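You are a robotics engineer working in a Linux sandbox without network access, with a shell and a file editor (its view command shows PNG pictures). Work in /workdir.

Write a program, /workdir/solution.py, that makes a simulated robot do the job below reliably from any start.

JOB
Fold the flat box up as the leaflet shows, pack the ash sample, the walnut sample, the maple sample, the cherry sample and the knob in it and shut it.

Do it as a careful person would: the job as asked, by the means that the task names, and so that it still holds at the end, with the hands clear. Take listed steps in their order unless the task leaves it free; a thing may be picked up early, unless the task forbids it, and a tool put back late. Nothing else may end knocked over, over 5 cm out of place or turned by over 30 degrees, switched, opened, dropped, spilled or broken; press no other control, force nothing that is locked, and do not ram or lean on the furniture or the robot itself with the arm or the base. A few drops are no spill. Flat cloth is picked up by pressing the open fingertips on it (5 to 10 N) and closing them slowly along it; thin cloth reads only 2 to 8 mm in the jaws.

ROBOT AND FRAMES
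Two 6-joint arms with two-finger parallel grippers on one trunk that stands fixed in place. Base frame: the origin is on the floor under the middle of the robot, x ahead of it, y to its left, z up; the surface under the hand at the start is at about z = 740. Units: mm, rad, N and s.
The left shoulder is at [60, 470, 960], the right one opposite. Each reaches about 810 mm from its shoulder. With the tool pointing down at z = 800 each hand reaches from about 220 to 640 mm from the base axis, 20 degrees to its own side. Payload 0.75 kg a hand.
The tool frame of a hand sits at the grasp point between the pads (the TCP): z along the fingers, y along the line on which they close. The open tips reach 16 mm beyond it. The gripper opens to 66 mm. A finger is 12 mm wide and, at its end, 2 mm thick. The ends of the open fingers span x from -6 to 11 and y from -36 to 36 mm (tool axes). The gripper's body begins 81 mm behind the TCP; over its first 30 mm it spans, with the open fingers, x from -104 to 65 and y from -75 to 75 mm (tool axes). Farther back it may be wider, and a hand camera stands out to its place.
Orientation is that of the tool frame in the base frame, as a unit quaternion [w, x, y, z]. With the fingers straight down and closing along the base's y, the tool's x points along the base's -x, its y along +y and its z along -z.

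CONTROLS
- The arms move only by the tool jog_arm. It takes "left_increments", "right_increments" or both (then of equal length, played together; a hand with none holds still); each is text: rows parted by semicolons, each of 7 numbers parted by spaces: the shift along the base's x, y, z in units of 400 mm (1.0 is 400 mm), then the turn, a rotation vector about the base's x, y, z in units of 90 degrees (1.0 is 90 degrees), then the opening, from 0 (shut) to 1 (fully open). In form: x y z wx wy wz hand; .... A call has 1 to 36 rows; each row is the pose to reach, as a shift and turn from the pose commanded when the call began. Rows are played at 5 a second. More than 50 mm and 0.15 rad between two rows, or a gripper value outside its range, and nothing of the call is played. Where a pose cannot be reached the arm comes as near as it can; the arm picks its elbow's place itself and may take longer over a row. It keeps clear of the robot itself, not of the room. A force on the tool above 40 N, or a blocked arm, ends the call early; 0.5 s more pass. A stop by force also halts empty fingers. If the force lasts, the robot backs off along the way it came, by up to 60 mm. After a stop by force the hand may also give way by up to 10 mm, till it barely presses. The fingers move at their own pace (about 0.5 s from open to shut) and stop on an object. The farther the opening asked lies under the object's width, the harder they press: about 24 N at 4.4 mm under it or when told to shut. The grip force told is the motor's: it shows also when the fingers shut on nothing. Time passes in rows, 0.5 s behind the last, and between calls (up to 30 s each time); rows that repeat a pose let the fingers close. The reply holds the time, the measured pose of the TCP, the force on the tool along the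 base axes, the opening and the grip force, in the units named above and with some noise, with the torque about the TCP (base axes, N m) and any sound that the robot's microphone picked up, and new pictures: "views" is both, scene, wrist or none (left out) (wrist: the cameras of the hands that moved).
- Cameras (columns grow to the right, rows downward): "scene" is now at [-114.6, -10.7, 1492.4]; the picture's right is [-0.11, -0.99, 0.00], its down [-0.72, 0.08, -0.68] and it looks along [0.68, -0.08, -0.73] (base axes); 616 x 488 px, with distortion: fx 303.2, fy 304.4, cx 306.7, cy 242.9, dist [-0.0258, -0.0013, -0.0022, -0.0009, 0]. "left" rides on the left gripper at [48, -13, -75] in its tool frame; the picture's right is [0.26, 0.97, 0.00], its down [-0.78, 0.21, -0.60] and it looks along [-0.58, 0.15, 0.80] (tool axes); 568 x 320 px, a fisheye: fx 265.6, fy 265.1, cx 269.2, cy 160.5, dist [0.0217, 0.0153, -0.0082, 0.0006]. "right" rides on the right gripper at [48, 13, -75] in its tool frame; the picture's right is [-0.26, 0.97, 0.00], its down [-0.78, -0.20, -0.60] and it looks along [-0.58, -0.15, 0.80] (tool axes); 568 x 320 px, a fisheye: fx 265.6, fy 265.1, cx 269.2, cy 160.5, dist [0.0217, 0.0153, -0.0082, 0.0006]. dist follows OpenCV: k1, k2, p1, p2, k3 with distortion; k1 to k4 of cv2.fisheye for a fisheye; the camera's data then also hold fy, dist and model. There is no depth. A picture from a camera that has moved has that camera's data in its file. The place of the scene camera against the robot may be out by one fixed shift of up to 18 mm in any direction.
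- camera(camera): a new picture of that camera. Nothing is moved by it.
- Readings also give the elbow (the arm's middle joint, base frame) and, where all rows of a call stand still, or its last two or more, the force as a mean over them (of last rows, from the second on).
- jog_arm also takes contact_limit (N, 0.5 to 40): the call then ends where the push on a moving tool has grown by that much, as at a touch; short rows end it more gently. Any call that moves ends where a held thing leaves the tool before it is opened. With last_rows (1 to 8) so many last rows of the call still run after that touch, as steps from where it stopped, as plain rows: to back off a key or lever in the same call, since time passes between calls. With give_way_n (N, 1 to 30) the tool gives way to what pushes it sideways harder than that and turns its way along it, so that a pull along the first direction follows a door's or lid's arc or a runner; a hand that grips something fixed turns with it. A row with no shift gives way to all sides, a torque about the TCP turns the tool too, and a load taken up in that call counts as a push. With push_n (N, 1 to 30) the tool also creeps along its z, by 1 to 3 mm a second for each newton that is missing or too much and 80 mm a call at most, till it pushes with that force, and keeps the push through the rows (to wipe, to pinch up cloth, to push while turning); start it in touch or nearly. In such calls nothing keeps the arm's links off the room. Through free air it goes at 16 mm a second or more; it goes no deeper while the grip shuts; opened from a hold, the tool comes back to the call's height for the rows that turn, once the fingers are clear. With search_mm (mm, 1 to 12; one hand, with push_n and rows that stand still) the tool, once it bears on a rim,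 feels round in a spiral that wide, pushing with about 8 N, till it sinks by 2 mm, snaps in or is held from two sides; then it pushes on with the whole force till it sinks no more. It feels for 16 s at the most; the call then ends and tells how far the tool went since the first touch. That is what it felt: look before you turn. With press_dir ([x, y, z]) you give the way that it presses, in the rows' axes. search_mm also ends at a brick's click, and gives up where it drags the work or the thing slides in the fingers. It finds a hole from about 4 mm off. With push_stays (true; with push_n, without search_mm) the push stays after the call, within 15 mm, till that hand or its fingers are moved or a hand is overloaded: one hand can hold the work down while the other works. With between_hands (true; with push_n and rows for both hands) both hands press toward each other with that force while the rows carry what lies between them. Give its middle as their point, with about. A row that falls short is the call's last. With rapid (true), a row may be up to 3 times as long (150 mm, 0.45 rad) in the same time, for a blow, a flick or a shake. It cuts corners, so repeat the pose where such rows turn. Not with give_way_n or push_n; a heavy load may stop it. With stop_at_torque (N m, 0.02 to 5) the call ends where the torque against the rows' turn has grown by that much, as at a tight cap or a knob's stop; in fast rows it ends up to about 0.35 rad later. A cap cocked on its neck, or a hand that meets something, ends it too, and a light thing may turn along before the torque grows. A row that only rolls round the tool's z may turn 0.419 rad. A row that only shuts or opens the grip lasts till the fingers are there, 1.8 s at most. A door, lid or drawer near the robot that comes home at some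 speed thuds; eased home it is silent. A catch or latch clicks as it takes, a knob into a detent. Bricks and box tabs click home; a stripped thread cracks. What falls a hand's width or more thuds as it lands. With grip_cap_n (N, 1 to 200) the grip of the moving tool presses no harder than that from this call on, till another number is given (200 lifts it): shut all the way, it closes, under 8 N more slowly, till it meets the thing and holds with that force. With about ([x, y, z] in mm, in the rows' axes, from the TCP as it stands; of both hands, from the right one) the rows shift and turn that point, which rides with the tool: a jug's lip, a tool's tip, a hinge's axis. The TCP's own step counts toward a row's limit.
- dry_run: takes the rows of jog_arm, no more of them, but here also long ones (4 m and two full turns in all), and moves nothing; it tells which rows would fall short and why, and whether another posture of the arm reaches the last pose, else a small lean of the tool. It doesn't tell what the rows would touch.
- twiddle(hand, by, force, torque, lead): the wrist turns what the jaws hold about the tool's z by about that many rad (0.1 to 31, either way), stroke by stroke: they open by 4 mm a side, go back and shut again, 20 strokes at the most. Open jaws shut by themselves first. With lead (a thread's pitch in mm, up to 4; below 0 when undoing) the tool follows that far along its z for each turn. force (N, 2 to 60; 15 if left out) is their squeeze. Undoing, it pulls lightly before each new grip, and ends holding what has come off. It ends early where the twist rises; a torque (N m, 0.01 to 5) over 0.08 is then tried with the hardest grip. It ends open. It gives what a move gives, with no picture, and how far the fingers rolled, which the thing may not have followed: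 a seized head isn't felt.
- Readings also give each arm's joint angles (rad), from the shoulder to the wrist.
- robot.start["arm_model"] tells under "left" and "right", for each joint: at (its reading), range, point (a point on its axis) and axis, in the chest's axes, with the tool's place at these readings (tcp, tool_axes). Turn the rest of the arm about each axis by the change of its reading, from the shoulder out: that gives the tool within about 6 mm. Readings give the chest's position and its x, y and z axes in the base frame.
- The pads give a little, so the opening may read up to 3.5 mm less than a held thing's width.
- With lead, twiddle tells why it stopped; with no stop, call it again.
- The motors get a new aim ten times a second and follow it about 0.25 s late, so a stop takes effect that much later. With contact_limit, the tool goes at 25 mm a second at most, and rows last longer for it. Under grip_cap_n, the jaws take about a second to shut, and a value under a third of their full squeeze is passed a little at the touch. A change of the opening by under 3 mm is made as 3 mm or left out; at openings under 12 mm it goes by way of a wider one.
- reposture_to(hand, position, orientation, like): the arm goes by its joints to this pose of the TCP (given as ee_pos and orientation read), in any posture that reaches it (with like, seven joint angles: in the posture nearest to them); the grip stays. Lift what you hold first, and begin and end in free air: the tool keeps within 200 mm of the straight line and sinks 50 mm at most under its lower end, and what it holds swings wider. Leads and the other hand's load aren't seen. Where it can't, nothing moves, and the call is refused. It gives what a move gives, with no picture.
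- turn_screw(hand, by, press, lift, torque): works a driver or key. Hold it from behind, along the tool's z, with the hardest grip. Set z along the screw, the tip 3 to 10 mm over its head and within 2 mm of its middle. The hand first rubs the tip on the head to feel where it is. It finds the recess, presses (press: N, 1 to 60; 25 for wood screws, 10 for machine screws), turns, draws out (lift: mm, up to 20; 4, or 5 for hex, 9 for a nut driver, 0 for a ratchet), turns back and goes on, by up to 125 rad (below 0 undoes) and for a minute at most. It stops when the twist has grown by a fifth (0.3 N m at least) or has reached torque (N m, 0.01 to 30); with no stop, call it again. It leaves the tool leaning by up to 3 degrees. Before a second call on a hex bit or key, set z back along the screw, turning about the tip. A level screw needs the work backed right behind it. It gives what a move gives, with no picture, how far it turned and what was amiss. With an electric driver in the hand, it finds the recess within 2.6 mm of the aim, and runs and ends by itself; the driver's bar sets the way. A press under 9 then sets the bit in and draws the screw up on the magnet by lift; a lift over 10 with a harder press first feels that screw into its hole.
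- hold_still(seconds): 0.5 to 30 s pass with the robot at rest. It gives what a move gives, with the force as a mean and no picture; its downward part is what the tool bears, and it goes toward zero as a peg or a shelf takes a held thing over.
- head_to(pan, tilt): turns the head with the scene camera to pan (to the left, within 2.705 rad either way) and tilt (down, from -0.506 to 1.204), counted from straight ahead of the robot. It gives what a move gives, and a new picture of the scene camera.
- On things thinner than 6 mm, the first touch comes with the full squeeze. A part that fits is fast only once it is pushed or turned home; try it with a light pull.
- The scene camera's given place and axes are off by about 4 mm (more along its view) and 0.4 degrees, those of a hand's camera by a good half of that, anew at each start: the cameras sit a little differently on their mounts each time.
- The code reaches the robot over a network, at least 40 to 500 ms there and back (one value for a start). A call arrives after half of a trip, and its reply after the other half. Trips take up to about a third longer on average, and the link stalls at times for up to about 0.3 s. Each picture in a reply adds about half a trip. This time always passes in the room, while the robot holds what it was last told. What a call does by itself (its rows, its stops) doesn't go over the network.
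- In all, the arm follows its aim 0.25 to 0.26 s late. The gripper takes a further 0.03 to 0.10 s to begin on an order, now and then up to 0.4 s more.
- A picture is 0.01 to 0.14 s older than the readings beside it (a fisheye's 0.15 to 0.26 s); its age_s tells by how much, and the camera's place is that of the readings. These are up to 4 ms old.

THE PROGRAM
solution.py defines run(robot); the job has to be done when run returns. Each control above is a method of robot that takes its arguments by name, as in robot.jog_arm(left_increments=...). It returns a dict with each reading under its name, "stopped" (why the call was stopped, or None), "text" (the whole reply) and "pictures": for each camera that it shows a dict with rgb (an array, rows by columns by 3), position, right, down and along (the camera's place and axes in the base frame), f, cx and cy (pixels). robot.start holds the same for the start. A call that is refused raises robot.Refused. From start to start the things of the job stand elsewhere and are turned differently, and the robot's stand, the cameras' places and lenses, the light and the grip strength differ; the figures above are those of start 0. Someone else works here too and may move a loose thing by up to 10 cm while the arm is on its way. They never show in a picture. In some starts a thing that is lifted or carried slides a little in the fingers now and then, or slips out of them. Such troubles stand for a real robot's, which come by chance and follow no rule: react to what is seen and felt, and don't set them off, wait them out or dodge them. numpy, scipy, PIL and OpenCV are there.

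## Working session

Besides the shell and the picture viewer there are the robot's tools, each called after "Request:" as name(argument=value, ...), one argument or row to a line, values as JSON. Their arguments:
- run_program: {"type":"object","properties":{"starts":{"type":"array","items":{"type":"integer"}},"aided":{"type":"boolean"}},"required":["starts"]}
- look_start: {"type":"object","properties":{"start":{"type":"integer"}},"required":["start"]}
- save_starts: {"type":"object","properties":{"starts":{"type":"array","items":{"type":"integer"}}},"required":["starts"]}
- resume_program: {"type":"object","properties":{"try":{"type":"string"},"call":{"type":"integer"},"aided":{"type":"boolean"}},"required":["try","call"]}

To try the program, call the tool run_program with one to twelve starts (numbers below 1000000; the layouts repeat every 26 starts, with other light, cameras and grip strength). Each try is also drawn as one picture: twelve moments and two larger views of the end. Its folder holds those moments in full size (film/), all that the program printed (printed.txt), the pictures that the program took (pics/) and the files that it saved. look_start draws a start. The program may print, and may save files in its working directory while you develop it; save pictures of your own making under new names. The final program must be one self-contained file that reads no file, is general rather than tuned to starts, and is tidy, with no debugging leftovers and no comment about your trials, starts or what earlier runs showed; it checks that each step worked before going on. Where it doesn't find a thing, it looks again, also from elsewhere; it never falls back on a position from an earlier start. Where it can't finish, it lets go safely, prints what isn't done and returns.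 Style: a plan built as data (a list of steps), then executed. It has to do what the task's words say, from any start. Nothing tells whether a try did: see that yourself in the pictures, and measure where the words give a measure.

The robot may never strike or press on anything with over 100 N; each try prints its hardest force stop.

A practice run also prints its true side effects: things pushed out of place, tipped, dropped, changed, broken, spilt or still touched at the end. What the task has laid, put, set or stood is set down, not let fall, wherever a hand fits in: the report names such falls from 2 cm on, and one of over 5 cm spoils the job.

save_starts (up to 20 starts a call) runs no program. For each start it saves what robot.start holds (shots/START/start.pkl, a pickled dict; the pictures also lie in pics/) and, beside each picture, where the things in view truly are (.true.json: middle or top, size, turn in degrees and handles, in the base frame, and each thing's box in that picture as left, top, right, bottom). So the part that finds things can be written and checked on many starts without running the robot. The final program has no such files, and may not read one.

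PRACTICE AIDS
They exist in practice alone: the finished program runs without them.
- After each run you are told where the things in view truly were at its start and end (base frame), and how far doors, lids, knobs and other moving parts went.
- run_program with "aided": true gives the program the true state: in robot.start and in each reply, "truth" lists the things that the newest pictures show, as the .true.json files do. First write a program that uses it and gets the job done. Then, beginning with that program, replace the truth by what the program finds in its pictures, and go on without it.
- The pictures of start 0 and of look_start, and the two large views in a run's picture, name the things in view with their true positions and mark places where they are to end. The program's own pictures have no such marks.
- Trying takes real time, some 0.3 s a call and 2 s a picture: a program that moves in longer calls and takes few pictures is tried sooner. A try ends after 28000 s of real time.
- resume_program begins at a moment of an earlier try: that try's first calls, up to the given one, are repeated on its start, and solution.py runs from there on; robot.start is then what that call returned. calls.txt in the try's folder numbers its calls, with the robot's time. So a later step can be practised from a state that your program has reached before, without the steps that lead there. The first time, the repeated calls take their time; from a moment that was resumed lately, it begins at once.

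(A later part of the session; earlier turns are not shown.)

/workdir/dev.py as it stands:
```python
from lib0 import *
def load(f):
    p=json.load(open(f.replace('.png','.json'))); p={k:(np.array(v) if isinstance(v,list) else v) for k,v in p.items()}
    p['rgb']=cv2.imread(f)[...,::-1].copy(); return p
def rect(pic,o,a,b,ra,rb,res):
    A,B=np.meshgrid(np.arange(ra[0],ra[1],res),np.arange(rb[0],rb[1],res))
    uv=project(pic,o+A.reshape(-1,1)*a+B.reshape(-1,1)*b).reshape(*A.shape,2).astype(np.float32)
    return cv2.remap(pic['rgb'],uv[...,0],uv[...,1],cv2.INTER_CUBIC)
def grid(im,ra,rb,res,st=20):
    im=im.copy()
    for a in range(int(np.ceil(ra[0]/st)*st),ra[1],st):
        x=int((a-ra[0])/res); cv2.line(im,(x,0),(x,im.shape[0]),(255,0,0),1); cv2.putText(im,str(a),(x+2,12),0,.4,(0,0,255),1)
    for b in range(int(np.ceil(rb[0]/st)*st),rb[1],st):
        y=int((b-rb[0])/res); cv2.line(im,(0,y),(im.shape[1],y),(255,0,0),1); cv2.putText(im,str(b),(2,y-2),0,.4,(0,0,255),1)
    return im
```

```bash
cd /workdir && cat src/p4*
```

```text
# ---------------------------------------------------------------- moves that all steps use

THINGS = {f"{wood} sample": [(70, 48, 0, 18)] for wood in ("ash", "walnut", "maple", "cherry")}
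THINGS["knob"] = [(24, 24, 0, 15), (33.5, 33.5, 15, 22)]
REST = {name: inverse(name, np.array([330, 330 * side, 916.0]), pointing(0))
        for name, side in SIDE.items()}

Station = namedtuple("Station", "pose mover")
Hold = namedtuple("Hold", "hand point lean roll gap force")


def on_corner(point, axes):
    """Where a leaning fingertip's middle is when its lower corner is at the point."""
    return np.array(point, float) + Z * 6.5 * abs(axes[2, 0])


class Job:
    """The robot, and what it knows of the things on the table."""

    def __init__(self, robot):
        self.robot, self.box = robot, Box()
        self.things = {name: Thing(name, tiers) for name, tiers in THINGS.items()}
        self.rig = Rig(robot, self.box)
        self.left, self.right = self.rig.hands
        self.play = self.rig.play
        self.scene_errors = np.zeros(6)
        self.whites = {name: [] for name in ("scene", *SIDE)}
        self.station = self.hold = None

    def view(self, hand=None):
        name = hand.name if hand else "scene"
        picture = self.robot.camera(camera=name)["pictures"][name]
        return View(picture, hand, self.scene_errors, self.whites[name])

    def look(self, *hands, bent=()):
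        """Finds the box anew, from the scene camera and these hands' cameras. The angles of
        the creases that have just been bent may be far from what is expected."""
        box, views = self.box, [self.view(hand) for hand in (None, *hands)]
        for panel in bent:
            hinge_angle(views, box, panel, np.arange(-40, 131, 5))
        angles = [(box.angles, name, 6 if name in bent else 3)
                  for name, angle in box.angles.items() if angle]
        for moved in (False, True):
            if moved:
                search(views[:1], box, around(box, 120), 8, box.pose[2] + np.arange(-40, 41, 5))
            agree, disagree = adjust(views, box, pose_unknowns(box) + angles, (16, 8, 4, 3))
            if agree.sum() > 40 + 2 * disagree.sum():
                return
        raise Setback("the box is not to be seen")

    def in_place(self, margin=1.0):
        """Whether the box is near enough to its station."""
        off = self.box.pose - self.station.pose
        return norm(off[:2]) < 7 * margin and abs(off[2]) < 2.5 * margin

    def hover(self, hand, point, axes, gap, finger=0, height=70):
        """Brings a hand over a point of the box, and makes sure that the box is still there."""
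        before = self.box.at(*point)
        hand.swing(point + Z * height, axes, gap, finger)
        self.play(settle=True)
        self.look(hand)
        if norm(self.box.at(*point) - before) > 20:
            raise Setback("the box has moved")

    def descend(self, hand, point, axes=None, finger=0, **options):
        """Down to 4 mm over a point in stages, so that the arm's sag is taken out."""
        for height, step in ((12, 20), (4, 4)):
            hand.line(point + Z * height, axes, finger=finger, step=step)
            self.play(settle=True, **options)

    def press(self, hand, point, axes, gap, force):
        point = on_corner(point, axes)
        self.descend(hand, point, axes)
        hand.line(point, gap=gap, step=2)
        hand.line(force=-Z * force, rows=3)
        self.play()
        if abs(hand.now()[2] - point[2]) > 8:
            raise Setback(f"the {hand.name} hand does not bear on the {hand.body.name}")

    def ease(self, hand):
        """Takes the force off the fingertips where they are."""
        hand.line(np.r_[hand.now()[:2], hand.aim()[0][2]], force=NO_FORCE, rows=2)

    def slide(self, hands, pose, force):
        """Drags the body on which the hands press to a pose."""
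        grips = [(hand, np.r_[hand.now()[:2], hand.aim()[0][2]], hand.aim()[1]) for hand in hands]
        hands[0].body.pose[:] = pose
        rows = max(norm(point - hand.aim()[0]) for hand, point, _ in grips) / 10
        for hand, point, axes in grips:
            hand.line(force=(0.4 * unit(point - hand.aim()[0]) - Z) * force, rows=2)
            hand.line(point, axes, step=12, rows=max(rows, 2))
        self.play()
        for _ in range(4):
            if any(norm((hand.now() - point)[:2]) > 2.5 for hand, point, _ in grips):
                for hand in hands:
                    hand.line(force=np.r_[hand.push()[:2], -force], rows=2)
                self.play()
        for hand in hands:
            self.ease(hand)
            hand.by(Z * 70, step=15)
        self.play()

    def withdraw(self, *hands):
        """The hands rise and go to their sides of the table; one that holds the box goes last."""
        holder = self.hold and self.hold.hand
        for hand in sorted(hands or self.rig.hands, key=lambda hand: hand.name == holder):
            hand.body = self.box
            if hand.name == holder:
                self.ease(hand)
                self.hold = None
            if norm(hand.q - REST[hand.name]) > 0.01:
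                hand.by(Z * max(0, 95 - hand.aim()[0][2]), force=NO_FORCE, step=15)
                hand.sweep(REST[hand.name], FULL_GAP)
                self.play(settle=True, grip_cap_n=200)

    def recover(self):
        """Lets go, backs both hands out of whatever they were doing, and starts them afresh."""
        holder = self.hold and self.hold.hand
        self.hold = None
        for hand in self.rig.hands:
            hand.rows, hand.body = [], self.box
        for hand in sorted(self.rig.hands, key=lambda hand: hand.name == holder):
            hand.q, hand.gap, hand.force = hand.measured, hand.width, NO_FORCE
            hand.line(gap=min(hand.width + 14, FULL_GAP), rows=4)
            try:
                hand.by(-hand.aim()[1][:, 2] * 50, step=8)
                hand.by(Z * 50, step=12)
            except Setback:
                pass
            self.play(grip_cap_n=200)
        self.withdraw()
        self.rig.home()
        self.withdraw()

    def prepare(self, station, hold):
        """Sees that the box is at its station, held as the next step needs it."""
        if station is None or (station, hold) == (self.station, self.hold) and self.in_place(2):
            return
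        margin = 2 if station == self.station else 1
        self.station = station
        self.withdraw()
        self.look()
        for attempt in range(5):
            if self.in_place(margin + attempt / 4):
                break
            station.mover(self, station.pose)
            self.withdraw()
            self.look()
        else:
            raise Setback("the box does not stay where it is put")
        if hold:
            hand = getattr(self, hold.hand)
            axes = leaning(X, Y * SIDE[hold.hand], hold.lean, 0, hold.roll)
            self.hover(hand, np.array(hold.point), axes, hold.gap)
            self.hold = hold
            self.press(hand, hold.point, axes, hold.gap, hold.force)

    def expect(self, panel, least, most=130):
        angle = self.box.angles[panel]
        if not least <= angle <= most:
            raise Setback(f"the {panel} stands at {angle:.0f} degrees")


def touching(hand, point):
    """The most upright orientation in which a hand reaches a point, or None."""
    radial = heading(point - hand.body.local(shoulder(hand.name)))
    return next((pointing(radial, tilt) for tilt in range(0, 53, 2)
                 if hand.reaches(point, pointing(radial, tilt))), None)


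def drag(job, pose):
    """Slides the blank under the fingertips. It takes both hands to turn it truly, but the
    right one may have to bring it within reach of the left first."""
    grips = [(job.right, np.array([0, -60, 3.0]), leaning(X, Y, 0, 0, -1), FULL_GAP)]
    if norm(job.box.pose[:2] - pose[:2]) < 100:
        grips = [(hand, point, touching(hand, point), 10) for hand, point in
                 ((job.right, np.array([0, -170, 3.0])), (job.left, np.array([0, 115, 3.0])))]
    for hand, point, axes, gap in grips:
        if axes is None:
            raise Setback("the blank is out of reach")
        job.hover(hand, point, axes, gap)
        job.press(hand, point, axes, gap, 10)
    job.slide([grip[0] for grip in grips], pose, 10)


def tow(job, pose, hand, point, axes):
    """Slides the box by a standing wall."""
    job.hover(hand, point, axes, 40)
    hand.line(point, axes, step=12)
    hand.line(gap=0, rows=3)
    job.play(2)
    job.box.pose[:] = pose
    hand.line(point, axes, step=10)
    job.play(settle=True)
    hand.line(rows=2)
    hand.line(gap=33, rows=3)
    hand.by(Z * 65, step=15)
    job.play()


def tow_by_side(job, pose):
    tow(job, pose, job.right, np.array([-92.5, -10, 30]), leaning(X, -Y, 15, 0, -1))


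def tow_by_front(job, pose):
    tow(job, pose, job.left, np.array([0, 88, 25.0]), leaning(Y, X, 0))


# ---------------------------------------------------------------- calibrating

def viewpoints(hand, random):
    """Varied joint angles, each safe to go to from the last, at which the hand sees the blank."""
    for _ in range(20000):
        target = np.array([random.uniform(-90, 90), random.uniform(-260, 140), 0])
        azimuth = heading(target - hand.body.local(shoulder(hand.name))) + random.uniform(-70, 70)
        axes = pointing(azimuth, random.uniform(-15, 50), random.uniform(-170, 170))
        sight = axes @ unit(np.array([-0.35, 0, 0.9]))
        point = target - sight * random.uniform(150, 320) - axes @ [45, 0, -91]
        if sight[2] > -0.6 or not hand.reaches(point, axes):
            continue
        q = hand.solve(point, axes)
        if abs(q[3]) < 1.6 and np.abs(q - hand.q).max() < 2.2:
            x, y, z = np.vstack([hand.outline(a, FULL_GAP)[0] for a in np.linspace(q, hand.q, 8)[:-1]]).T
            if x.min() > 200 and x.max() < 620 and z.min() > TABLE + 55:
                yield q


def find_blank(job):
    view, box = job.view(), job.box
    search([view], box, [(250, 630), (-450, 80)], 14, np.arange(-72, 73, 6))
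    agree, disagree = adjust([view], box, pose_unknowns(box, 30, 10), (16, 8, 4, 3))
    if agree[0] < 100 + 2 * disagree[0]:
        raise Setback("the blank is not to be seen")
    return view


def calibrate(job):
    """Finds the errors of both arms and all cameras from many looks at the blank's outline."""
    box, random = job.box, np.random.default_rng(job.rig.calls)
    job.rig.home()
    job.rig.take(job.robot.head_to(pan=random.uniform(-0.1, 0.1), tilt=0.9))
    views = [find_blank(job)]
    for hand, other in (job.rig.hands[::-1], job.rig.hands):
        other.sweep(inverse(other.name, np.array([330, 520 * SIDE[other.name], 1050]), pointing(0)), FULL_GAP)
        job.play()
        good = []
        for _, q in zip(range(14), viewpoints(hand, random)):
            hand.sweep(q, FULL_GAP)
            job.play(3)
            view = job.view(hand)
            good += [view] * int(align(view, box))
            if len(good) == 8:
                break
        else:
            raise Setback(f"the {hand.name} hand's camera does not find the blank")
        views += good
        hand.sweep(inverse(hand.name, np.array([330, 330 * SIDE[hand.name], 1050]), pointing(0)), FULL_GAP)
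        job.play()
    job.withdraw()
    before = box.pose.copy()
    find_blank(job)
    if norm(box.pose - before) > 3:
        raise Setback("the blank has moved")
    unknowns = [(job.scene_errors, *doubt) for doubt in enumerate(SCENE_DOUBT)]
    unknowns += [(hand.errors, *doubt) for hand in job.rig.hands for doubt in enumerate(ARM_DOUBT)]
    agree, disagree = adjust(views, box, pose_unknowns(box, 30, 5) + unknowns, (6, 8, 4, 3))
    if agree.sum() < 4 * disagree.sum():
        raise Setback("the cameras do not agree")


# ---------------------------------------------------------------- the samples and the knob

SLOTS = [(x, 305, -90) for x in (330, 400, 468, 538, 605)]      # where they wait


def find_things(job):
    """Finds all things that are not packed: first where they were, else anywhere."""
    job.withdraw()
    job.look()
    things = [thing for thing in job.things.values() if not thing.packed]
    views = [job.view()]
    for closer in (None, (430, 60), (430, 260), (380, -60)):
        if closer:
            tcp = np.array([*closer, 1000.0])
            job.left.sweep(inverse("left", tcp, pointing(-20, 10, 0)), FULL_GAP)
            job.play(2)
            views.append(job.view(job.left))
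        found = [thing for thing in things if thing.seen and
                 search(views[:1], thing, around(thing, 6), 3, thing.pose[2:], [job.box]) > 0.5]
        for thing in things:
            yaws = [0] if thing.round else np.arange(-90, 90, 15)
            if thing not in found and search(views, thing, [(250, 680), (-330, 370)], 6, yaws,
                                             [job.box] + found) > 0.55:
                found.append(thing)
        if len(found) == len(things):
            break
    else:
        raise Setback(f"the {[t for t in things if t not in found][0].name} is not to be seen")
    if not any(thing.seen for thing in things):
        tell_woods_apart(views[0], [thing for thing in things if not thing.round])
    for thing in things:
        thing.seen = True


def tell_woods_apart(view, samples):
    """Walnut is the darkest; of the others cherry has the deepest colour and maple the palest."""
    woods = []
    for sample in samples:
        pixels = np.rint(view.project(sample.surface())).astype(int)
        colours = view.rgb[pixels[:, 1], pixels[:, 0]]
        red, _, blue = np.median(colours[np.argsort(colours[:, 2])[:len(colours) // 2]], axis=0)
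        woods.append((red, blue / red, sample.pose.copy()))
    walnut, *others = sorted(woods, key=lambda wood: wood[0])
    cherry, ash, maple = sorted(others, key=lambda wood: wood[1])
    for sample, wood in zip(samples, (ash, walnut, maple, cherry)):
        sample.pose[:] = wood[2]


def grip_point(thing):
    return Z * (12 if thing.round else 7)


def choose_grip(job, thing, most_tilt):
    """Turns the thing's axes so that the left hand can point along them, and returns the most
    upright orientation that it reaches with its fingers clear of the other things."""
    hand, point, yaw = job.left, grip_point(thing), thing.pose[2]
    hand.body = thing
    radial = heading(thing.at(0, 0) - shoulder("left"))
    others = [t.rims()[0] for t in job.things.values() if t is not thing and not t.packed]
    yaws = radial + np.array([0, -30, 30, -60, 60, -90]) if thing.round else [
        radial + wrap(yaw - radial, 180)]
    for tilt in range(0, most_tilt + 1, 5):
        for thing.pose[2] in yaws:
            axes = pointing(0, tilt)
            if hand.reaches(point, axes):
                gripper = hand.outline(hand.solve(point, axes), thing.width + 14)[0]
                if all(cKDTree(gripper).query(rim)[0].min() > 5 for rim in others):
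                    return axes
    thing.pose[2] = yaw
    return None


def sight(job, hand, point, axes, gap):
    """Brings a hand over its thing and measures the thing's pose from there."""
    thing = hand.body
    hand.swing(point + Z * 70 + axes[:, 0] * 25, axes, gap)
    job.play(2, settle=True)
    views = [job.view(hand)]
    yaws = thing.pose[2] + (np.zeros(1) if thing.round else np.arange(-15, 16, 5))
    if search(views, thing, around(thing, 24), 3, yaws, [job.box]) < 0.45:
        raise Setback(f"the {thing.name} has moved")
    adjust(views, thing, pose_unknowns(thing, 4, 0.01 if thing.round else 5), (10, 6, 4))


def take(job, thing, axes):
    hand, point = job.left, grip_point(thing)
    sight(job, hand, point, axes, thing.width + 14)
    hand.line(point + Z * thing.height, axes, step=15)
    job.play(settle=True)
    hand.line(point + Z * 3, step=6)
    job.play()
    if hand.now()[2] > point[2] + 9:
        raise Setback(f"the fingers do not get past the {thing.name}")
    hand.line(point, step=3)
    hand.line(gap=thing.width - 8, rows=3)
    job.play(2)
    if not holds(hand, thing):
        raise Setback(f"the {thing.name} is not in the fingers")


def holds(hand, thing):
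    return abs(hand.width - thing.width + 1) < 4.5


def put(job, thing, axes, pose, floor, lift):
    """Carries the thing in the left hand to a pose, sets it down and lets go."""
    hand, point = job.left, grip_point(thing)
    hand.by(Z * (point[2] + lift - hand.aim()[0][2]), step=12)
    lift += thing.floor - floor
    thing.pose[:], thing.floor = pose, floor
    for height, step in ((lift, 20), (22, 12), (4, 6)):
        hand.line(point + Z * height, axes, step=step)
        job.play(settle=True, loaded=True)
        if not holds(hand, thing):
            raise Setback(f"the {thing.name} has slipped out of the fingers")
    hand.line(point - Z, step=2)
    job.play()
    hand.line(gap=thing.width + 5, rows=3)
    job.play()
    hand.by(Z * (lift + 10), step=15)
    job.play()


def move(job, thing, axes, pose, floor, lift):
    take(job, thing, axes)
    origin = thing.pose.copy()
    try:
        put(job, thing, axes, pose, floor, lift)
    except Setback:
        if holds(job.left, thing):
            job.left.rows, job.left.q = [], job.left.measured
            put(job, thing, axes, origin, TABLE, lift)
        thing.floor = TABLE
        raise


def pull_closer(job, thing):
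    """Slides a thing that cannot be gripped where it lies toward the left shoulder."""
    point, yaw = Z * thing.height, thing.pose[2]
    for hand, pose in ((job.left, (520, 190, yaw - wrap(yaw + 30, 180) / 2)), (job.right, (515, 45, yaw))):
        hand.body = thing
        axes = touching(hand, point)
        if axes is not None:
            sight(job, hand, point, axes, FULL_GAP)
            hand.line(point + Z * 30, axes, thing.width / 2, step=15)
            job.press(hand, point, axes, thing.width / 2, 8)
            job.slide([hand], pose, 8)
            return
    raise Setback(f"the {thing.name} is out of reach")


def set_aside(job):
    """Puts the samples and the knob in a row at the left end of the table."""
    for _ in range(2 * len(SLOTS) + 1):
        find_things(job)
        things = list(job.things.values())
        waiting = sorted((thing for thing in things if thing.pose[1] < SLOTS[0][1] - 20),
                         key=lambda thing: norm(thing.at(0, 0) - shoulder("left")))
        if not waiting:
            return
        for thing in waiting:
            free = [slot for slot in SLOTS if all(
                np.any(np.abs(other.pose - slot)[:2] > (58, 80)) for other in things if other is not thing)]
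            axes = choose_grip(job, thing, 30)
            if free and axes is not None:
                move(job, thing, axes, free[0], TABLE, 36)
                break
        else:
            pull_closer(job, waiting[0])
    raise Setback("the table is not clear")


def pack(job, name, place):
    thing, box = job.things[name], job.box
    find_things(job)
    if not job.in_place(2):
        raise Setback("the box has moved")
    axes = choose_grip(job, thing, 15)
    if axes is None:
        pull_closer(job, thing)
        raise Setback(f"the {name} could not be gripped where it lay")
    u, v, yaw = place
    move(job, thing, axes, (*box.at(u, v)[:2], box.pose[2] + yaw), TABLE + 3, 68)
    thing.packed = True
```

```bash
cd /workdir && cat src/p5*
```

```text
# ---------------------------------------------------------------- folding

SPRING_BACK, ELASTIC = 0.61, 14.5     # a crease keeps this share of its bend beyond this angle


def rest_after(bend):
    return max(0, SPRING_BACK * (bend - ELASTIC))


class Crease:
    """The inner face of one finger bends a panel about a crease that lies on the table, while
    the other hand holds the box against the push. tool gives the orientation for each angle."""

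    def __init__(self, job, hand, place, outward, length, tool):
        self.job, self.hand, self.holder = job, hand, getattr(job, job.hold.hand)
        self.hinge, self.outward, self.length = np.array([*place, 1.5]), outward, length
        self.tool, self.finger = tool, np.sign(tool(0)[:, 1] @ outward)
        self.rest, self.torque, self.squeeze = 0, 140, 7

    def at(self, angle, radius):
        """A point of the panel's outer face."""
        return self.hinge + radius * raised(self.outward, angle) - 1.5 * raised(self.outward, angle + 90)

    def tip(self):
        """How far outside the crease and how far over it the fingertip is."""
        tip = self.hand.now(self.finger) - on_corner(self.hinge, self.hand.aim()[1])
        return np.array([tip @ self.outward, tip[2]])

    def push(self, point, force, angle=0, **how):
        axes = self.tool(angle)
        self.hand.line(on_corner(point, axes), axes, force=force, finger=self.finger, **how)
        self.holder.line(force=-force * [1, 1, 0] - Z * self.job.hold.force,
                         rows=len(self.hand.rows) - len(self.holder.rows))

    def force(self, angle):
        """What bends the crease, and presses the edge against the finger so that it holds."""
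        bending = self.torque / self.length * np.clip((angle - self.rest) / ELASTIC, 0, 1)
        inward = bending * cos(angle) / max(sin(angle), 0.02) + np.interp(angle, [30, 70], [7, 0])
        return (bending * raised(self.outward, angle + 90)
                - np.clip(inward, 0, self.squeeze) * raised(self.outward, angle))

    def lift(self, creases=1):
        """Raises the panel's edge off the table by friction, till so many creases in a row keep
        enough of the bend for the finger to get under it."""
        job, start = self.job, on_corner(self.at(0, self.length + 5), self.tool(0))
        job.hover(self.hand, start, self.tool(0), FULL_GAP, self.finger, 45)
        for self.squeeze in (7, 9, 6, 10):
            job.descend(self.hand, on_corner(self.at(0, self.length + 5), self.tool(0)), self.tool(0), self.finger)
            self.push(self.at(0, self.length + 5), -3 * Z, step=2)
            self.push(self.at(0, self.length), -self.outward * (self.squeeze + 3) - 3 * Z, step=2)
            job.play(2)
            out, up = self.tip()
            if abs(out - self.length) > 8:
                raise Setback("the finger does not meet the edge of the card")
            self.hinge += self.outward * (out + 0.7 - self.length) + Z * (up + 1.5) / 2
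            most = 0
            for stage in np.reshape([1, 2, 3, 4.5, 6, 8, 10, 12, 14, *range(17, 69, 3)], (-1, 3)):
                for angle in stage:
                    self.push(self.at(angle, self.length - 0.7), self.force(angle), step=3)
                job.play()
                if norm(self.tip()) < self.length - 5:
                    break
                most = heading(self.tip() + [0, 1.5])
                self.rest = max(self.rest, rest_after(most - (creases - 1) * 20))
                if self.rest > 11:
                    break
            self.push(self.at(most, self.length + 8) + Z * 4 * (most < 8), NO_FORCE, step=4)
            self.push(self.at(0, self.length + 8) + Z * 2, NO_FORCE, step=6)
            job.play()
            if self.rest > 6:
                return
        raise Setback("the edge of the card slips off the finger")

    def overlapping(self, angle):
        """Where the fingertip is when the panel, at this angle, bears on the finger's face."""
        overlap = min(self.length * sin(self.rest) - 1, 14)
        if angle <= 90:
            return self.at(angle, self.length) - Z * overlap
        return self.at(angle, self.length - overlap)

    def angle(self):
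        tip = self.tip()
        if tip[0] > 1.5:
            return np.degrees(np.arccos(min(1, (tip[0] - 1.5) / self.length)))
        return (heading(tip) + np.degrees(np.arcsin(1.5 / norm(tip)))) % 360

    def follow(self, angle, force, step):
        self.push(self.overlapping(angle), force, angle, step=step,
                  gap=np.interp(angle, [60, 100], [FULL_GAP, 30]))

    def bend(self, most):
        """In stages, learning the crease's torque from how far the finger falls behind."""
        stages = [a for a in (25, 35, 45, 55, 65, 78, 90, 105, 120, 135, 150) if self.rest + 1 < a < most - 5]
        start = self.rest
        for end in [self.rest + 1, *stages, most]:
            for angle in np.linspace(start, end, int((end - start) / 5) + 2)[1:]:
                self.follow(angle, self.force(angle), 4)
            self.job.play()
            start = end
            if end > 45:
                self.torque += np.clip(np.radians(end - self.angle()) * self.length ** 2 / 4, -50, 50)

    def bear_down(self, most):
        for _ in range(6):
            short = most - self.angle()
            if short < 1.5:
                break
            force = self.hand.force + raised(self.outward, most + 90) * np.clip(short, 2, 5)
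            self.push(self.overlapping(most), force, most, rows=3)
            self.job.play(2)
        return self.angle()

    def let_back(self, most):
        end = rest_after(most) - 22
        for angle in np.linspace(most, end, 10)[1:]:
            self.follow(angle, self.hand.force * 0.6 * (angle > end), 6)
        self.hand.by(Z * 60, step=15)
        self.job.play()


def fold_panel(job, panel, place, most, least, roll, lean=(0, 0), toe=(-3, -3)):
    """The right hand raises a side, a wing or the flap, and bends it far enough to stand."""
    box, (_, hinge, outward, outline) = job.box, PANELS[panel]
    length = ((np.array(outline) - hinge) @ outward).max()
    outward, along = np.array([*outward, 0.0]), np.abs([*outward[::-1], 0.0])

    def tool(angle):
        return leaning(outward, -along, np.interp(angle, [50, 90], lean), np.interp(angle, [90, 130], toe), roll)

    crease = Crease(job, job.right, hinge + place * along[:2], outward, length, tool)
    if box.angles[panel] < 20:
        crease.lift()
    else:
        crease.rest = box.angles[panel]
        start = on_corner(crease.overlapping(crease.rest) + outward * 14, tool(crease.rest))
        job.hover(job.right, start, tool(crease.rest), FULL_GAP, crease.finger)
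        job.descend(job.right, start, tool(crease.rest), crease.finger)
    crease.bend(most)
    box.angles[panel] = rest_after(crease.bear_down(most))
    crease.let_back(most)
    ears = [name for name in PANELS if PANELS[name][0] == panel]
    box.angles.update(dict.fromkeys(ears, -32.0))
    job.look(job.left, job.right, bent=[panel, *ears])
    job.expect(panel, least)


def fold_ear(job, hand, panel, roll, most=170):
    """The fingers close over the corner between an ear and its side till both lie together."""
    hand, box = getattr(job, hand), job.box
    side, hinge, along, _ = PANELS[panel]
    outward, along = np.array([*PANELS[side][2], 0.0]), np.array([*along, 0.0])

    def astride(angle, radius, back=0):
        up, out = raised(outward, box.angles[side]), raised(outward, box.angles[side] - 90)
        fingers = -up * cos(12) - along * sin(12)
        inward = -out * cos(angle / 2) - along * sin(angle / 2)
        reach = max(5, (9.4 if roll > 0 else 14.8) - 20 * (fingers @ inward))
        corner = outward * 91.5 + [*hinge, 1.5] + up * 30
        return (corner + inward * (radius * sin(angle / 2) - 1.5 * cos(angle / 2) - reach - back),
                frame(fingers, roll * np.cross(fingers, inward)),
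                min(FULL_GAP, 2 * radius * cos(angle / 2) + 3 * sin(angle / 2)))

    def radius(angle):
        return np.interp(angle, [0, 60, 110, 150], [32, 36, 46, 52])

    job.hover(hand, *astride(-45, 34, 10))
    hand.line(*astride(-45, 34, 10), step=12)
    job.play(settle=True)
    for angle in (-35, *range(-20, 141, 10), most - 10, most, most):
        hand.line(*astride(angle, radius(angle)), step=6)
        if angle in (40, 100, 140):
            job.play()
    job.play()
    for angle in range(150, 79, -10):
        hand.line(*astride(angle, min(radius(angle), 40), 2), step=8)
    hand.by(Z * 60, step=12)
    job.play()
    box.angles[panel] = rest_after(most)
    job.look(hand, bent=[panel])
    job.expect(panel, 65)


def on_inner_wall(front, rolled, radius, off):
    """A point off the inner wall's outer face, for the front wall's angle and how far the inner
    wall is rolled over against it."""
    return (np.array([0, 91.5, 1.5]) + 51 * raised(Y, front) + 7.5 * raised(Y, front + rolled * 0.55)
            + radius * raised(Y, front + rolled) - off * raised(Y, front + rolled + 90))


def raise_front_wall(job):
    """Lifts the inner wall's edge and pushes on till the front wall has been upright."""
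    axes = leaning(Y, X, 0, -3)
    crease = Crease(job, job.left, (0, 144.5), Y, 54, lambda angle: axes)
    crease.lift(2)
    crease.bend(55)
    for front in range(5, 91, 5):
        rolled = np.interp(front, [0, 50], [55, 35])
        point = (on_inner_wall(front, rolled, 35, 1.5) if front + rolled >= 90
                 else on_inner_wall(front, rolled, 48.5, 1.5) - 13.5 * Z)
        crease.push(point, -Y * np.interp(front, [0, 45], [4, 2]), step=5,
                    gap=np.interp(front, [45, 80], [FULL_GAP, 30]))
        if front % 30 == 0:
            job.play()
    for rolled in range(40, 81, 10):
        crease.push(on_inner_wall(90, rolled, 35, 1.5), 3 * raised(Y, 180 + rolled), step=5)
    job.play()
    for front, rolled in [(90, a) for a in range(70, 19, -10)] + [(a, 20) for a in (80, 65, 50, 35)]:
        crease.push(on_inner_wall(front, rolled, 35, 1.5), NO_FORCE, step=8)
    job.left.by(Z * 70, step=15)
    job.play()
    job.box.angles.update({"front wall": 45.0, "wall top": 25.0, "inner wall": 8.0})
    job.look(job.left, bent=["front wall", "wall top"])
    job.expect("front wall", 25)


def roll_inner_wall(job):
    """The back of one finger rolls the inner wall over the ears; then both pinch it home."""
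    hand, axes = job.left, leaning(Y, X, 0, -3)
    finger, start = -np.sign(axes[1, 1]), on_inner_wall(45, 20, 35, 20)
    job.hover(hand, start, axes, FULL_GAP, finger, 60)
    hand.line(start, axes, finger=finger, step=15)
    job.play(settle=True)
    for front in range(50, 91, 5):
        hand.line(on_inner_wall(front, 35, 35, 6), force=-2 * Y, finger=finger, step=5)
    for rolled in (*range(45, 106, 10), *range(110, 151, 5)):
        off, gap, down, back = [np.interp(rolled, [start, 90], span) for start, span in
                                ((25, (4, 1.5)), (45, (FULL_GAP, 50)), (25, (1, 4)), (25, (3, 0)))]
        hand.line(on_inner_wall(90, rolled, np.interp(rolled, [100, 150], [35, 45]), off), gap=gap,
                  force=-down * Z - back * Y, finger=finger, step=4)
        if rolled in (105, 135, 150):
            job.play()
    for gap, height in ((40, 11), (32, 9), (24, 7), (16, 6), (0, 6), (0, 6)):
        hand.line(np.array([0, 93 - max(gap, 10.5) / 2, height]), gap=gap, force=-6 * Z, rows=2)
        job.play(2)
    pinched = hand.width
    hand.line(np.array([0, 72, 8.0]), gap=60, force=NO_FORCE, rows=4)
    job.play(2)
    hand.by(Z * 70, step=15)
    job.play()
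    if not 6 < pinched < 14:
        raise Setback("the inner wall does not lie against the front wall")
    job.box.angles.update({"front wall": 90.0, "wall top": 72.0, "inner wall": 108.0})


def lock_tabs(job):
    """Pushes the inner wall down between the fingers till both tabs click, and flattens its top."""
    hand, point, axes = job.left, np.array([0, 89, 16.0]), leaning(Y, X, 0, 3)
    if job.rig.clicks < 2:
        job.hover(hand, point, axes, 35, height=58)
        job.descend(hand, point - Z * 4, axes)
        hand.line(gap=0, rows=2)
        job.play(5, grip_cap_n=12)
        for force in (5, 10, 15, 20, 25):
            if job.rig.clicks < 2 and hand.now()[2] > 7:
                hand.line(hand.now(), force=-Z * force, rows=2)
                job.play(2)
        hand.line(hand.now(), force=NO_FORCE, rows=2)
        hand.line(gap=35, rows=3)
        job.play(2, grip_cap_n=200)
        hand.by(Z * 70, step=15)
        job.play()
    if job.rig.clicks < 2:
        raise Setback("the tabs have not both clicked")
    point, axes = np.array([0, 86, 54.0]), leaning(X, Y, 0)
    job.hover(hand, point, axes, FULL_GAP, height=35)
    job.press(hand, point, axes, FULL_GAP, 15)
    job.ease(hand)
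    hand.by(Z * 40, step=10)
    job.play()
    job.box.angles.update({"wall top": 88.0, "inner wall": 92.0})


# ---------------------------------------------------------------- the lid

def on_lid(back, lid, distance, off=0):
    """A point of the lid at a distance from its crease, or off it toward the inside."""
    return (np.array([0, -91.5, 1.5]) + 51.3 * raised(-Y, back) + distance * raised(-Y, back + lid)
            + off * raised(-Y, back + lid + 90))


def behind_lid(axes, back, lid, distance):
    """Where the fingertips are when their corners bear on the lid's outside."""
    return on_lid(back, lid, distance, -1.5) - axes[:, 0] * 5 * np.clip(
        3 * axes[:, 0] @ raised(-Y, back + lid + 90), -1, 1)


def lift_lid(job):
    """Pulls the lid up by its flap, so that the back crease keeps it clear of the table."""
    hand = job.right

    def on_flap(back):
        flap = raised(-Y, back + np.interp(back, [0, 30], [85, 72]))
        return (on_lid(back, 0, 172.8) + 22 * (flap - X), frame(X - flap, np.cross(flap, X)))

    point, axes = on_flap(0)
    job.hover(hand, point - axes[:, 2] * 60, axes, 40, height=0)
    hand.line(point, axes)
    hand.line(gap=0, rows=3)
    job.play(2)
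    for back in range(3, 64, 3):
        hand.line(*on_flap(back), force=2 * raised(-Y, back) + raised(-Y, back + 90), step=12)
    job.play()
    for back in range(63, 29, -4):
        hand.line(*on_flap(back), force=NO_FORCE, step=15)
    hand.line(gap=50, rows=3)
    hand.by(-hand.aim()[1][:, 2] * 60, step=15)
    job.play()
    job.box.angles.update({"back wall": 16.0, "lid": 1.0, "flap": 73.0})
    job.withdraw(hand)
    job.look(hand, bent=["back wall"])
    job.expect("back wall", 11)


def push_lid_up(job):
    """The fingers go under the lid's end and push till the back wall is upright. They slide
    outward as they go, since pushing toward the box would buckle the lid's crease."""
    hand, axes = job.right, leaning(X, -Y, 57)
    rest = job.box.angles["back wall"] + 0.77 * job.box.angles["lid"]

    def under(back, overlap):
        return on_lid(back, 0, 173.7, -1.5) - overlap * raised(-Y, max(back, 45.5)) - axes[:, 0] * 5

    start = np.maximum(under(rest - 8, 28), [-np.inf, -np.inf, 36])
    job.hover(hand, start - Y * 100, axes, 50, height=50)
    hand.line(start - Y * 60, axes, step=25)
    job.play(settle=True)
    hand.line(start, step=10)
    path = [(under(back, np.interp(back, [rest, 99], [28, 14])), back)
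            for back in np.arange(99, max(rest, 22) - 3, -3)[::-1]]
    for point, back in path:
        hand.line(point, force=raised(-Y, back), step=12)
    job.play()
    return path


def raise_back_wall(job):
    hand = job.right
    for point, back in push_lid_up(job)[::-2]:
        hand.line(point, force=NO_FORCE, step=20)
    hand.by(-Y * 60, step=20)
    job.play()
    job.box.angles.update({"back wall": 32.0, "lid": 1.0})
    job.look(bent=["back wall"])
    job.expect("back wall", 22)


def shut_lid(job):
    """The right hand swings the lid down, and the left one tucks its flap in on the way."""
    left, right = job.left, job.right

    def lower(lid, down=0, step=8):
        axes = leaning(X, -Y, np.interp(lid, [20, 70], [57, 45]))
        right.line(behind_lid(axes, 90, lid, 100 + lid / 20), axes, step=step,
                   force=raised(-Y, 90 + lid) - Z * down)

    def before_flap(lid, flap):
        return on_lid(90, lid, 173.2) + 27 * raised(-Y, 90 + lid + flap) - 4.5 * raised(-Y, 180 + lid + flap)

    push_lid_up(job)
    for lid in (8, *range(12, 37, 3), *range(39, 56, 2)):
        lower(lid, step=10)
    job.play()
    job.ease(left)
    job.hold = None
    left.line(np.array([0, 112, 80.0]))
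    job.play(settle=True)
    for lid in range(57, 73, 2):
        lower(lid)
    job.play()
    for flap in (70, 80, 90, 100, 108):
        left.line(before_flap(71, flap), force=-3 * Y * (flap > 75), step=4)
    job.play(2)
    for lid in range(72, 81):
        lower(lid, 2, 20)
        left.line(before_flap(lid, 108) + Z * (lid - 71) * 0.4, step=20)
    job.play(2)
    left.line(np.array([0, 110, 75.0]), force=NO_FORCE)
    job.play()
    for lid in range(81, 90):
        lower(lid, 2, 20)
    job.play(2)
    right.by(Z * 40 - Y * 30, force=NO_FORCE)
    job.play()
    job.withdraw()
    job.box.angles.update({"back wall": 89.0, "lid": 90.0, "flap": 90.0})
    job.look(bent=["lid"])
    job.expect("lid", 84)


# ---------------------------------------------------------------- the plan

ATTEMPTS = 4

# Where the box has to be for both arms to reach its parts, and how it gets there.
FOR_NEAR_SIDE = Station((435, -55, 0), drag)
FOR_FAR_SIDE = Station((378, -72, -4), tow_by_side)
FOR_FRONT = Station((412, 42, 0), tow_by_side)
FOR_LID = Station((418, 120, -1), tow_by_front)

# How one hand presses the box on the table while the other works.
BASE_FAR = Hold("left", (45, 20, 3), 38, 1, 66, 20)
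BASE_NEAR = Hold("left", (-35, 20, 3), 35, 1, 40, 20)
BASE_BACK = Hold("right", (0, -35, 3), 40, 1, 0, 20)
BASE_MIDDLE = Hold("left", (0, 10, 3), 18, 1, 66, 12)
LID_NEAR = Hold("left", (-30, -200, 3), 40, -1, 40, 20)
LID_FAR = Hold("left", (35, -200, 3), 40, -1, 20, 20)
LID_MIDDLE = Hold("left", (0, -190, 3), 40, -1, 40, 20)
FRONT_WALL = Hold("left", (0, 88, 54), 50, 1, 60, 8)

Step = namedtuple("Step", "title station hold action details", defaults=[{}])

PLAN = [
    Step("calibrate the arms", None, None, calibrate),
    Step("clear a place to fold", None, None, set_aside),
    Step("fold the near side", FOR_NEAR_SIDE, BASE_FAR, fold_panel,
         dict(panel="near side", place=5, most=158, least=72, roll=-1, lean=(0, 35))),
    Step("fold the near back ear", FOR_NEAR_SIDE, BASE_FAR, fold_ear,
         dict(hand="right", panel="near back ear", roll=-1)),
    Step("fold the far side", FOR_FAR_SIDE, BASE_NEAR, fold_panel,
         dict(panel="far side", place=5, most=158, least=72, roll=1, lean=(12, 35))),
    Step("fold the far back ear", FOR_FAR_SIDE, BASE_NEAR, fold_ear,
         dict(hand="right", panel="far back ear", roll=1)),
    Step("fold the far front ear", FOR_FRONT, BASE_BACK, fold_ear,
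         dict(hand="left", panel="far front ear", roll=1)),
    Step("fold the near front ear", FOR_FRONT, BASE_BACK, fold_ear,
         dict(hand="left", panel="near front ear", roll=-1)),
    Step("raise the front wall", FOR_FRONT, BASE_BACK, raise_front_wall),
    Step("roll the inner wall over the ears", FOR_FRONT, BASE_BACK, roll_inner_wall),
    Step("lock the tabs", FOR_FRONT, BASE_BACK, lock_tabs),
    Step("fold the far wing", FOR_LID, LID_NEAR, fold_panel,
         dict(panel="far wing", place=-215, most=171, least=80, roll=1, lean=(12, 30))),
    Step("fold the near wing", FOR_LID, LID_FAR, fold_panel,
         dict(panel="near wing", place=-215, most=171, least=80, roll=-1, lean=(0, 30))),
    Step("fold the flap", FOR_LID, LID_MIDDLE, fold_panel,
         dict(panel="flap", place=0, most=160, least=70, roll=-1, toe=(-3, -30))),
    Step("lift the lid", FOR_LID, BASE_MIDDLE, lift_lid),
    Step("raise the back wall", FOR_LID, BASE_MIDDLE, raise_back_wall),
    Step("pack the ash sample", FOR_LID, None, pack, dict(name="ash sample", place=(-41, -41, -90))),
    Step("pack the walnut sample", FOR_LID, None, pack, dict(name="walnut sample", place=(-41, 36, -90))),
    Step("pack the maple sample", FOR_LID, None, pack, dict(name="maple sample", place=(17, -41, -90))),
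    Step("pack the cherry sample", FOR_LID, None, pack, dict(name="cherry sample", place=(17, 36, -90))),
    Step("pack the knob", FOR_LID, None, pack, dict(name="knob", place=(63, 0, 0))),
    Step("shut the lid", FOR_LID, FRONT_WALL, shut_lid),
]


def carry_out(job, step):
    """Tries a step a few times; returns whether it worked."""
    for _ in range(ATTEMPTS):
        try:
            job.prepare(step.station, step.hold)
            step.action(job, **step.details)
            return True
        except (Setback, job.robot.Refused) as trouble:
            print(f"{step.title}: {trouble}")
            try:
                job.recover()
            except (Setback, job.robot.Refused) as trouble:
                print(f"backing out: {trouble}")
    return False


def run(robot):
    job = Job(robot)
    for number, step in enumerate(PLAN):
        if not carry_out(job, step):
            print("Not done:", "; ".join(left.title for left in PLAN[number:]))
            return
    print("The box is folded, packed and shut.")
```

```bash
cd /workdir && cat src/dev.py mk.py lg.sh build.sh mock.py
```

```text
# ---- DEV
import pickle, base64, traceback, time as _time
np.set_printoptions(precision=1, suppress=True, linewidth=220)
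TN = {'right side':'near side','left side':'far side','right front ear':'near front ear','left front ear':'far front ear','right back ear':'near back ear','left back ear':'far back ear','right lid wing':'near wing','left lid wing':'far wing','lid flap':'flap'}
def _short(n): return ''.join(w[0] for w in n.split()) if ' ' in n else n
_print, _log = print, open('log.txt', 'w')
def print(*a):
    _print(*a, file=_log, flush=True); t = ' '.join(map(str, a))
    if not t.startswith((' ', 'OK')): _print(t[:150])
class Spy:
    def __init__(s, robot):
        s.r, s.Refused, s.start, s.n, s.t = robot, robot.Refused, robot.start, 0, robot.start.get('time', 0); s.A = {}; s.was = np.zeros(3); s.T = {}; s.told = {}; s.note(robot.start)
    def note(s, reply):
        s.t = reply.get('time', s.t); s.last = reply
        if any(t['name'] == 'flat box' for t in reply.get('truth', [])): s.F = {t['name']: t for t in reply['truth']}
        for t in reply.get('truth', []):
            s.T[t['name']] = t
            if 'now' in t and t['name'].startswith('flat box '): s.A[TN.get(t['name'][9:], t['name'][9:])] = t['now']
        if reply.get('stopped'): print('   STOP', s.n, reply['stopped'][:150])
        for l in reply['text'].splitlines():
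            if l.startswith('heard') or 'short' in l or 'reach' in l: print('   >>', s.n, l[:150])
    def __getattr__(s, name):
        def call(**kw):
            reply = getattr(s.r, name)(**kw); s.n += 1; s.note(reply); return reply
        return call
    def pose(s):
        t = s.F['flat box']; o = np.array(t['centre'][:2]); y = t['yaw'] + 180
        M = [((0, 0), o)]
        for k, piv, up in (('right side', (-91.5, 0), []), ('left side', (91.5, 0), []), ('front wall', (0, 91.5), []), ('back wall', (0, -91.5), []), ('lid', (0, -142.8), ['back wall']), ('lid flap', (0, -316), ['back wall', 'lid'])):
            if 'flat box ' + k in s.F and all(abs(s.A.get(n, 99)) < 3 for n in up): M.append((piv, np.array(s.F['flat box ' + k]['pivot'][:2])))
        R = about(Z, y); A = np.array([[1, 0, -(R @ [*p, 0])[1]] for p, _ in M] + [[0, 1, (R @ [*p, 0])[0]] for p, _ in M] + [[0, 0, 60]]); e = np.array([c - o - (R @ [*p, 0])[:2] for p, c in M])
        d = np.linalg.lstsq(A, np.r_[e[:, 0], e[:, 1], 0], rcond=None)[0]
        return np.array([*(o + d[:2]), wrap(y + np.degrees(d[2]))])
    def changes(s, who=''):
        told = s.told.setdefault(who, {}); c = {k: v for k, v in s.A.items() if abs(v - told.get(k, 0)) > 1.5}; told.update(c)
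        return ' '.join(f'{_short(k)}={v:.0f}' for k, v in c.items())
_look, _adjust, _sight, _put, _find, _lift, _bear = Job.look, adjust, sight, put, find_things, Crease.lift, Crease.bear_down
LASTFIT = [None]
def adjust(*a):
    LASTFIT[0] = r = _adjust(*a); return r
def _err(job):
    e = job.box.pose - job.robot.pose(); g = getattr(job, 'gauge', np.zeros(3))
    d = about(Z, g[2])[:2, :2] @ (job.box.pose[:2] - getattr(job, 'g0', job.box.pose)[:2]) - (job.box.pose[:2] - getattr(job, 'g0', job.box.pose)[:2])
    return e - g - [*d, 0]
def look(job, *hands, bent=()):
    spy = job.robot; before = job.box.pose.copy()
    try: _look(job, *hands, bent=bent)
    finally:
        if spy.T:
            off = ' '.join(f'{_short(k)} {v:.0f}/{spy.A[k]:.0f}' for k, v in job.box.angles.items() if k in spy.A and (k in bent or abs(v - spy.A[k]) > 5))
            if VERBOSE or bent or norm(_err(job)[:2]) > 2.5 or off: print(f'   look{spy.n} {"".join(h.name[0] for h in hands)} {job.box.pose} err{_err(job)} fit{LASTFIT[0][0]}/{LASTFIT[0][1]} {off}')
        elif bent: print(f'   look{spy.n} {job.box.pose} fit{LASTFIT[0][0]}/{LASTFIT[0][1]}', {_short(k): round(job.box.angles[k]) for k in bent})
Job.look = look
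def _terr(job, th):
    t = job.robot.T.get(th.name)
    if t: return np.array([*(th.pose[:2] - t['centre'][:2] - getattr(job, 'gauge', np.zeros(3))[:2]), 0 if th.round else wrap(th.pose[2] - t['yaw'] - 90, 180), t['centre'][2] - th.floor - th.height / 2, t['tilt']])
def sight(job, hand, *a):
    th = hand.body; b = _terr(job, th)
    try: _sight(job, hand, *a)
    finally:
        if VERBOSE or b is None or np.abs(_terr(job, th)).max() > 3.5: print(f'   sight{job.robot.n} {th.name} {th.pose} before{b} after{_terr(job, th)} fit{LASTFIT[0][0]}/{LASTFIT[0][1]}')
def put(job, th, *a):
    w = job.left.width
    try: _put(job, th, *a)
    finally:
        if VERBOSE or not job.robot.T or np.abs(_terr(job, th)).max() > 3.5: print(f'   put{job.robot.n} {th.name} w{w} err{_terr(job, th)}')
def lift(c, *a):
    try: _lift(c, *a)
    finally: print(f'   lift{c.job.robot.n} squeeze {c.squeeze} rest {c.rest:.0f} hinge {c.hinge} {c.job.robot.changes()}')
Crease.lift = lift
def bear(c, most):
    a = _bear(c, most); print(f'   bent{c.job.robot.n} {a:.0f} torque {c.torque:.0f} F{c.hand.force} {c.job.robot.changes()}'); return a
Crease.bear_down = bear
_play = Rig.play
def play(rig, *a, **k):
    moving = [h for h in rig.hands if h.rows]
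    try: _play(rig, *a, **k)
    finally:
        spy = rig.robot; c = spy.changes('trace'); b = ''
        if spy.T:
            b = spy.pose()
            if norm(b - spy.was) > 1.5: spy.was = b
            else: b = ''
        print(f'      {spy.n}', *[f'{h.name[0]}{h.now()} d{h.now() - h.aim()[0]} g{h.width:.0f}' for h in moving], c, b)
        if TRACE[0]:
            for cam in ('scene', 'left', 'right'):
                p = spy.camera(camera=cam)['pictures'][cam]['rgb']
Rig.play = play
TRACE = [False]
def run(robot):
    spy = Spy(robot); job = Job(spy); first = 0
    if STATES and spy.t > 1:
        first, state, calls = pickle.loads(base64.b64decode(STATES[min(STATES, key=lambda t: abs(t - spy.t))]))
        for o, d in zip([job.box, job.left, job.right, *job.things.values()], state['objects']): o.__dict__.update(d)
        job.scene_errors, job.gauge, job.g0, job.rig.clicks, job.rig.calls = state['misc']; spy.n = calls; job.whites = state.get('whites', job.whites)
        if first: job.station, job.hold = PLAN[first - 1].station, PLAN[first - 1].hold if state['held'] else None
    for number, step in list(enumerate(PLAN))[first:min(LAST + 1, first + STEPS)]:
        TRACE[0] = number in PICS; c0 = _time.process_time()
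        try: ok = carry_out(job, step)
        except Exception: print(' ' + traceback.format_exc()); print('CRASH', number, traceback.format_exc()[-300:]); return
        if number == 0 and spy.T:
            job.gauge, job.g0 = job.box.pose - spy.pose(), job.box.pose.copy(); print('   gauge', job.gauge, 'fit', LASTFIT[0][0].sum(), LASTFIT[0][1].sum())
        print(f'{"OK" if ok else "FAILED"} {number} {step.title} call {spy.n} t {spy.t} cpu {_time.process_time() - c0:.0f}', spy.changes())
        if not ok: break
        objs = [{k: v for k, v in o.__dict__.items() if k not in ('prisms', 'body')} for o in [job.box, job.left, job.right, *job.things.values()]]
        pickle.dump((number + 1, dict(objects=objs, whites=job.whites, held=job.hold is not None, misc=(job.scene_errors, getattr(job, 'gauge', np.zeros(3)), getattr(job, 'g0', np.zeros(3)), job.rig.clicks, job.rig.calls)), spy.n), open(f'state{number}.pkl', 'wb'))
import sys,glob,base64,subprocess,argparse,pickle
a=argparse.ArgumentParser(); a.add_argument('--last',type=int,default=99); a.add_argument('--steps',type=int,default=99); a.add_argument('--pics',default=''); a.add_argument('--attempts',type=int); a.add_argument('--resume',nargs=2,action='append',default=[]); a.add_argument('--extra',default=''); a=a.parse_args()
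subprocess.run(['./build.sh','src/dev.py']+a.extra.split()); st={}
for run,k in a.resume:
    d=open(f'runs/{run}/state{k}.pkl','rb').read(); n=pickle.loads(d)[2]; t=[float(l.split()[1]) for l in open(f'runs/{run}/calls.txt') if l.split()[0]==str(n)][0]
    st[t]=base64.b64encode(d); print('resume',run,'call',n,'t',t)
open('solution.py','a').write(f'\nSTATES={st!r}\nLAST={a.last}\nSTEPS={a.steps}\nPICS=[{a.pics}]\nVERBOSE=False\n'+(f'ATTEMPTS={a.attempts}\n' if a.attempts else ''))
#!/bin/sh
# lg.sh RUN FROM TO : log lines of steps FROM..TO, holder readings dropped
awk -v a=$2 -v b=$3 'BEGIN{k=-1} {L[n++]=$0} /^(OK|FAILED) /{k=$2; if(k>=a&&k<=b) for(i=0;i<n;i++) print L[i]; n=0} END{if(k<b) for(i=0;i<n;i++) print L[i]}' runs/$1/log.txt | sed -E 's/ +/ /g; s/\[ /[/g; s/ \]/]/g; s/([0-9])\.([] ])/\1\2/g' | cut -c1-${W:-130}
#!/bin/sh
cd /workdir; (cat src/p1.py; echo; echo; cat src/p2.py; echo; echo; cat src/p3.py src/p4.py src/p5.py "$@") > solution.py
import solution as S, pickle, json, glob, sys, numpy as np
from solution import *
np.set_printoptions(precision=1,suppress=True,linewidth=200)
class Refused(Exception): pass
class Bot:
    Refused=Refused
    def __init__(s,n): s.start=pickle.load(open(f'shots/{n}/start.pkl','rb')); s.T={t['name']:t for t in json.load(open(glob.glob(f'shots/{n}/pics/*scene.true.json')[0]))['things']}
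def inside(body,P):
    d=np.full(len(P),1e9); who=None
    for name,(axes,shift) in body.places().items():
        pr=body.prisms[name]; e=(((P-shift)@axes)@pr.normals.T-pr.offsets).max(1)
        if e.min()<d.min(): who=name
        d=np.minimum(d,e)
    return d.min(),who
LOG={}
def note(k,v,info=''):
    if v<LOG.get(k,(1e9,))[0]: LOG[k]=(round(float(v),2),info)
osweep=Hand.sweep
def sweep(self,q,gap):
    n=len(self.rows); osweep(self,q,gap)
    for r in self.rows[n:]:
        P=self.outline(r.q,r.gap)[0]; note('swing-box',*inside(JOB.box,P)); note('swing-z',P[:,2].min()-740)
        for t in JOB.things.values():
            if t.seen: note('swing-thing',*inside(t,P))
Hand.sweep=sweep
def play(self,hold=1,settle=False,loaded=False,**o):
    qs=[h.rows or [Row(*h.command,h.gap,h.q)] for h in self.hands]; n=max(map(len,qs)); self.calls+=1; self.time=getattr(self,'time',0)+(n+hold)*.2+.8
    for k in {*range(0,n,3),n-1}:
        rows=[q[min(k,len(q)-1)] for q in qs]; note('room',self.room(rows))
        for h,r in zip(self.hands,rows):
            if h.rows:
                P=h.outline(r.q,r.gap)[0]; P=P[P[:,1]<170]; note('-x',-P[:,0].max() if len(P) else 0); note('elbow',r.q[2]); note('wrist',r.q[4]); note('-lift',-r.q[1])
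    for h in self.hands: h.rows=[]; h.measured=h.q; h.width=max(h.gap,10)
Rig.play=play
Job.look=lambda s,*a,**k:None
S.holds=lambda h,t:True
def sight(job,hand,point,axes,gap): hand.swing(point+Z*70+axes[:,0]*25,axes,gap); job.play()
S.sight=sight
S.find_things=lambda job:job.withdraw()
def make(n):
    global JOB
    b=Bot(n); JOB=job=Job(b); t=b.T['flat box']; job.box.pose[:]=*t['centre'][:2],wrap(t['yaw']+180)
    for k,th in job.things.items():
        if k in b.T: th.pose[:]=*b.T[k]['centre'][:2],b.T[k]['yaw']+90
        else: th.pose[:]=*SLOTS[-1],; print('missing',k)
        th.seen=True
    for h in job.rig.hands: h.q=h.measured=REST[h.name]
    job.rig.clicks=0
    return job
def show(tag): print(tag,' '.join(f'{k}={v[0]}{"("+str(v[1])+")" if v[1]!="" else ""}' for k,v in LOG.items())); LOG.clear()
if __name__=='__main__':
  if sys.argv[1]=='start':
    om,op=S.move,S.pull_closer
    def move(job,th,axes,*a): print(f'   {th.name[:5]} {th.pose[:2].round()} t{np.degrees(np.arccos(-axes[2,2])):.0f}',end=''); om(job,th,axes,*a)
    def pull(job,th): print(f'   PULL {th.name[:5]} {th.pose.round()}',end=''); op(job,th)
    S.move,S.pull_closer=move,pull
    for n in range(26):
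        job=make(n)
        try:
            for h in job.rig.hands:
                c=0
                for _,q in zip(range(10),viewpoints(h,np.random.default_rng(0))): h.q=q; c+=1
                h.q=REST[h.name]
                if c<10: print('few viewpoints',c)
            set_aside(job); print(); show(n); job.prepare(PLAN[2].station,None); show('   drag')
        except Setback as e: print(n,'SETBACK',e)
  else:
    off=np.array([float(v) for v in sys.argv[2:5]]); job=make(21); set_aside(job); LOG.clear()
    for st in PLAN[2:]:
        try:
            if st.action is lock_tabs: job.rig.clicks=2
            job.prepare(Station(tuple(st.station.pose+off),st.station.mover),st.hold); st.action(job,**st.details)
        except Setback as e: print('SETBACK',e); job.hold=None; [setattr(h,'rows',[]) for h in job.rig.hands]
        show(f'{st.title[:22]:22} {job.rig.time:.0f}')
```

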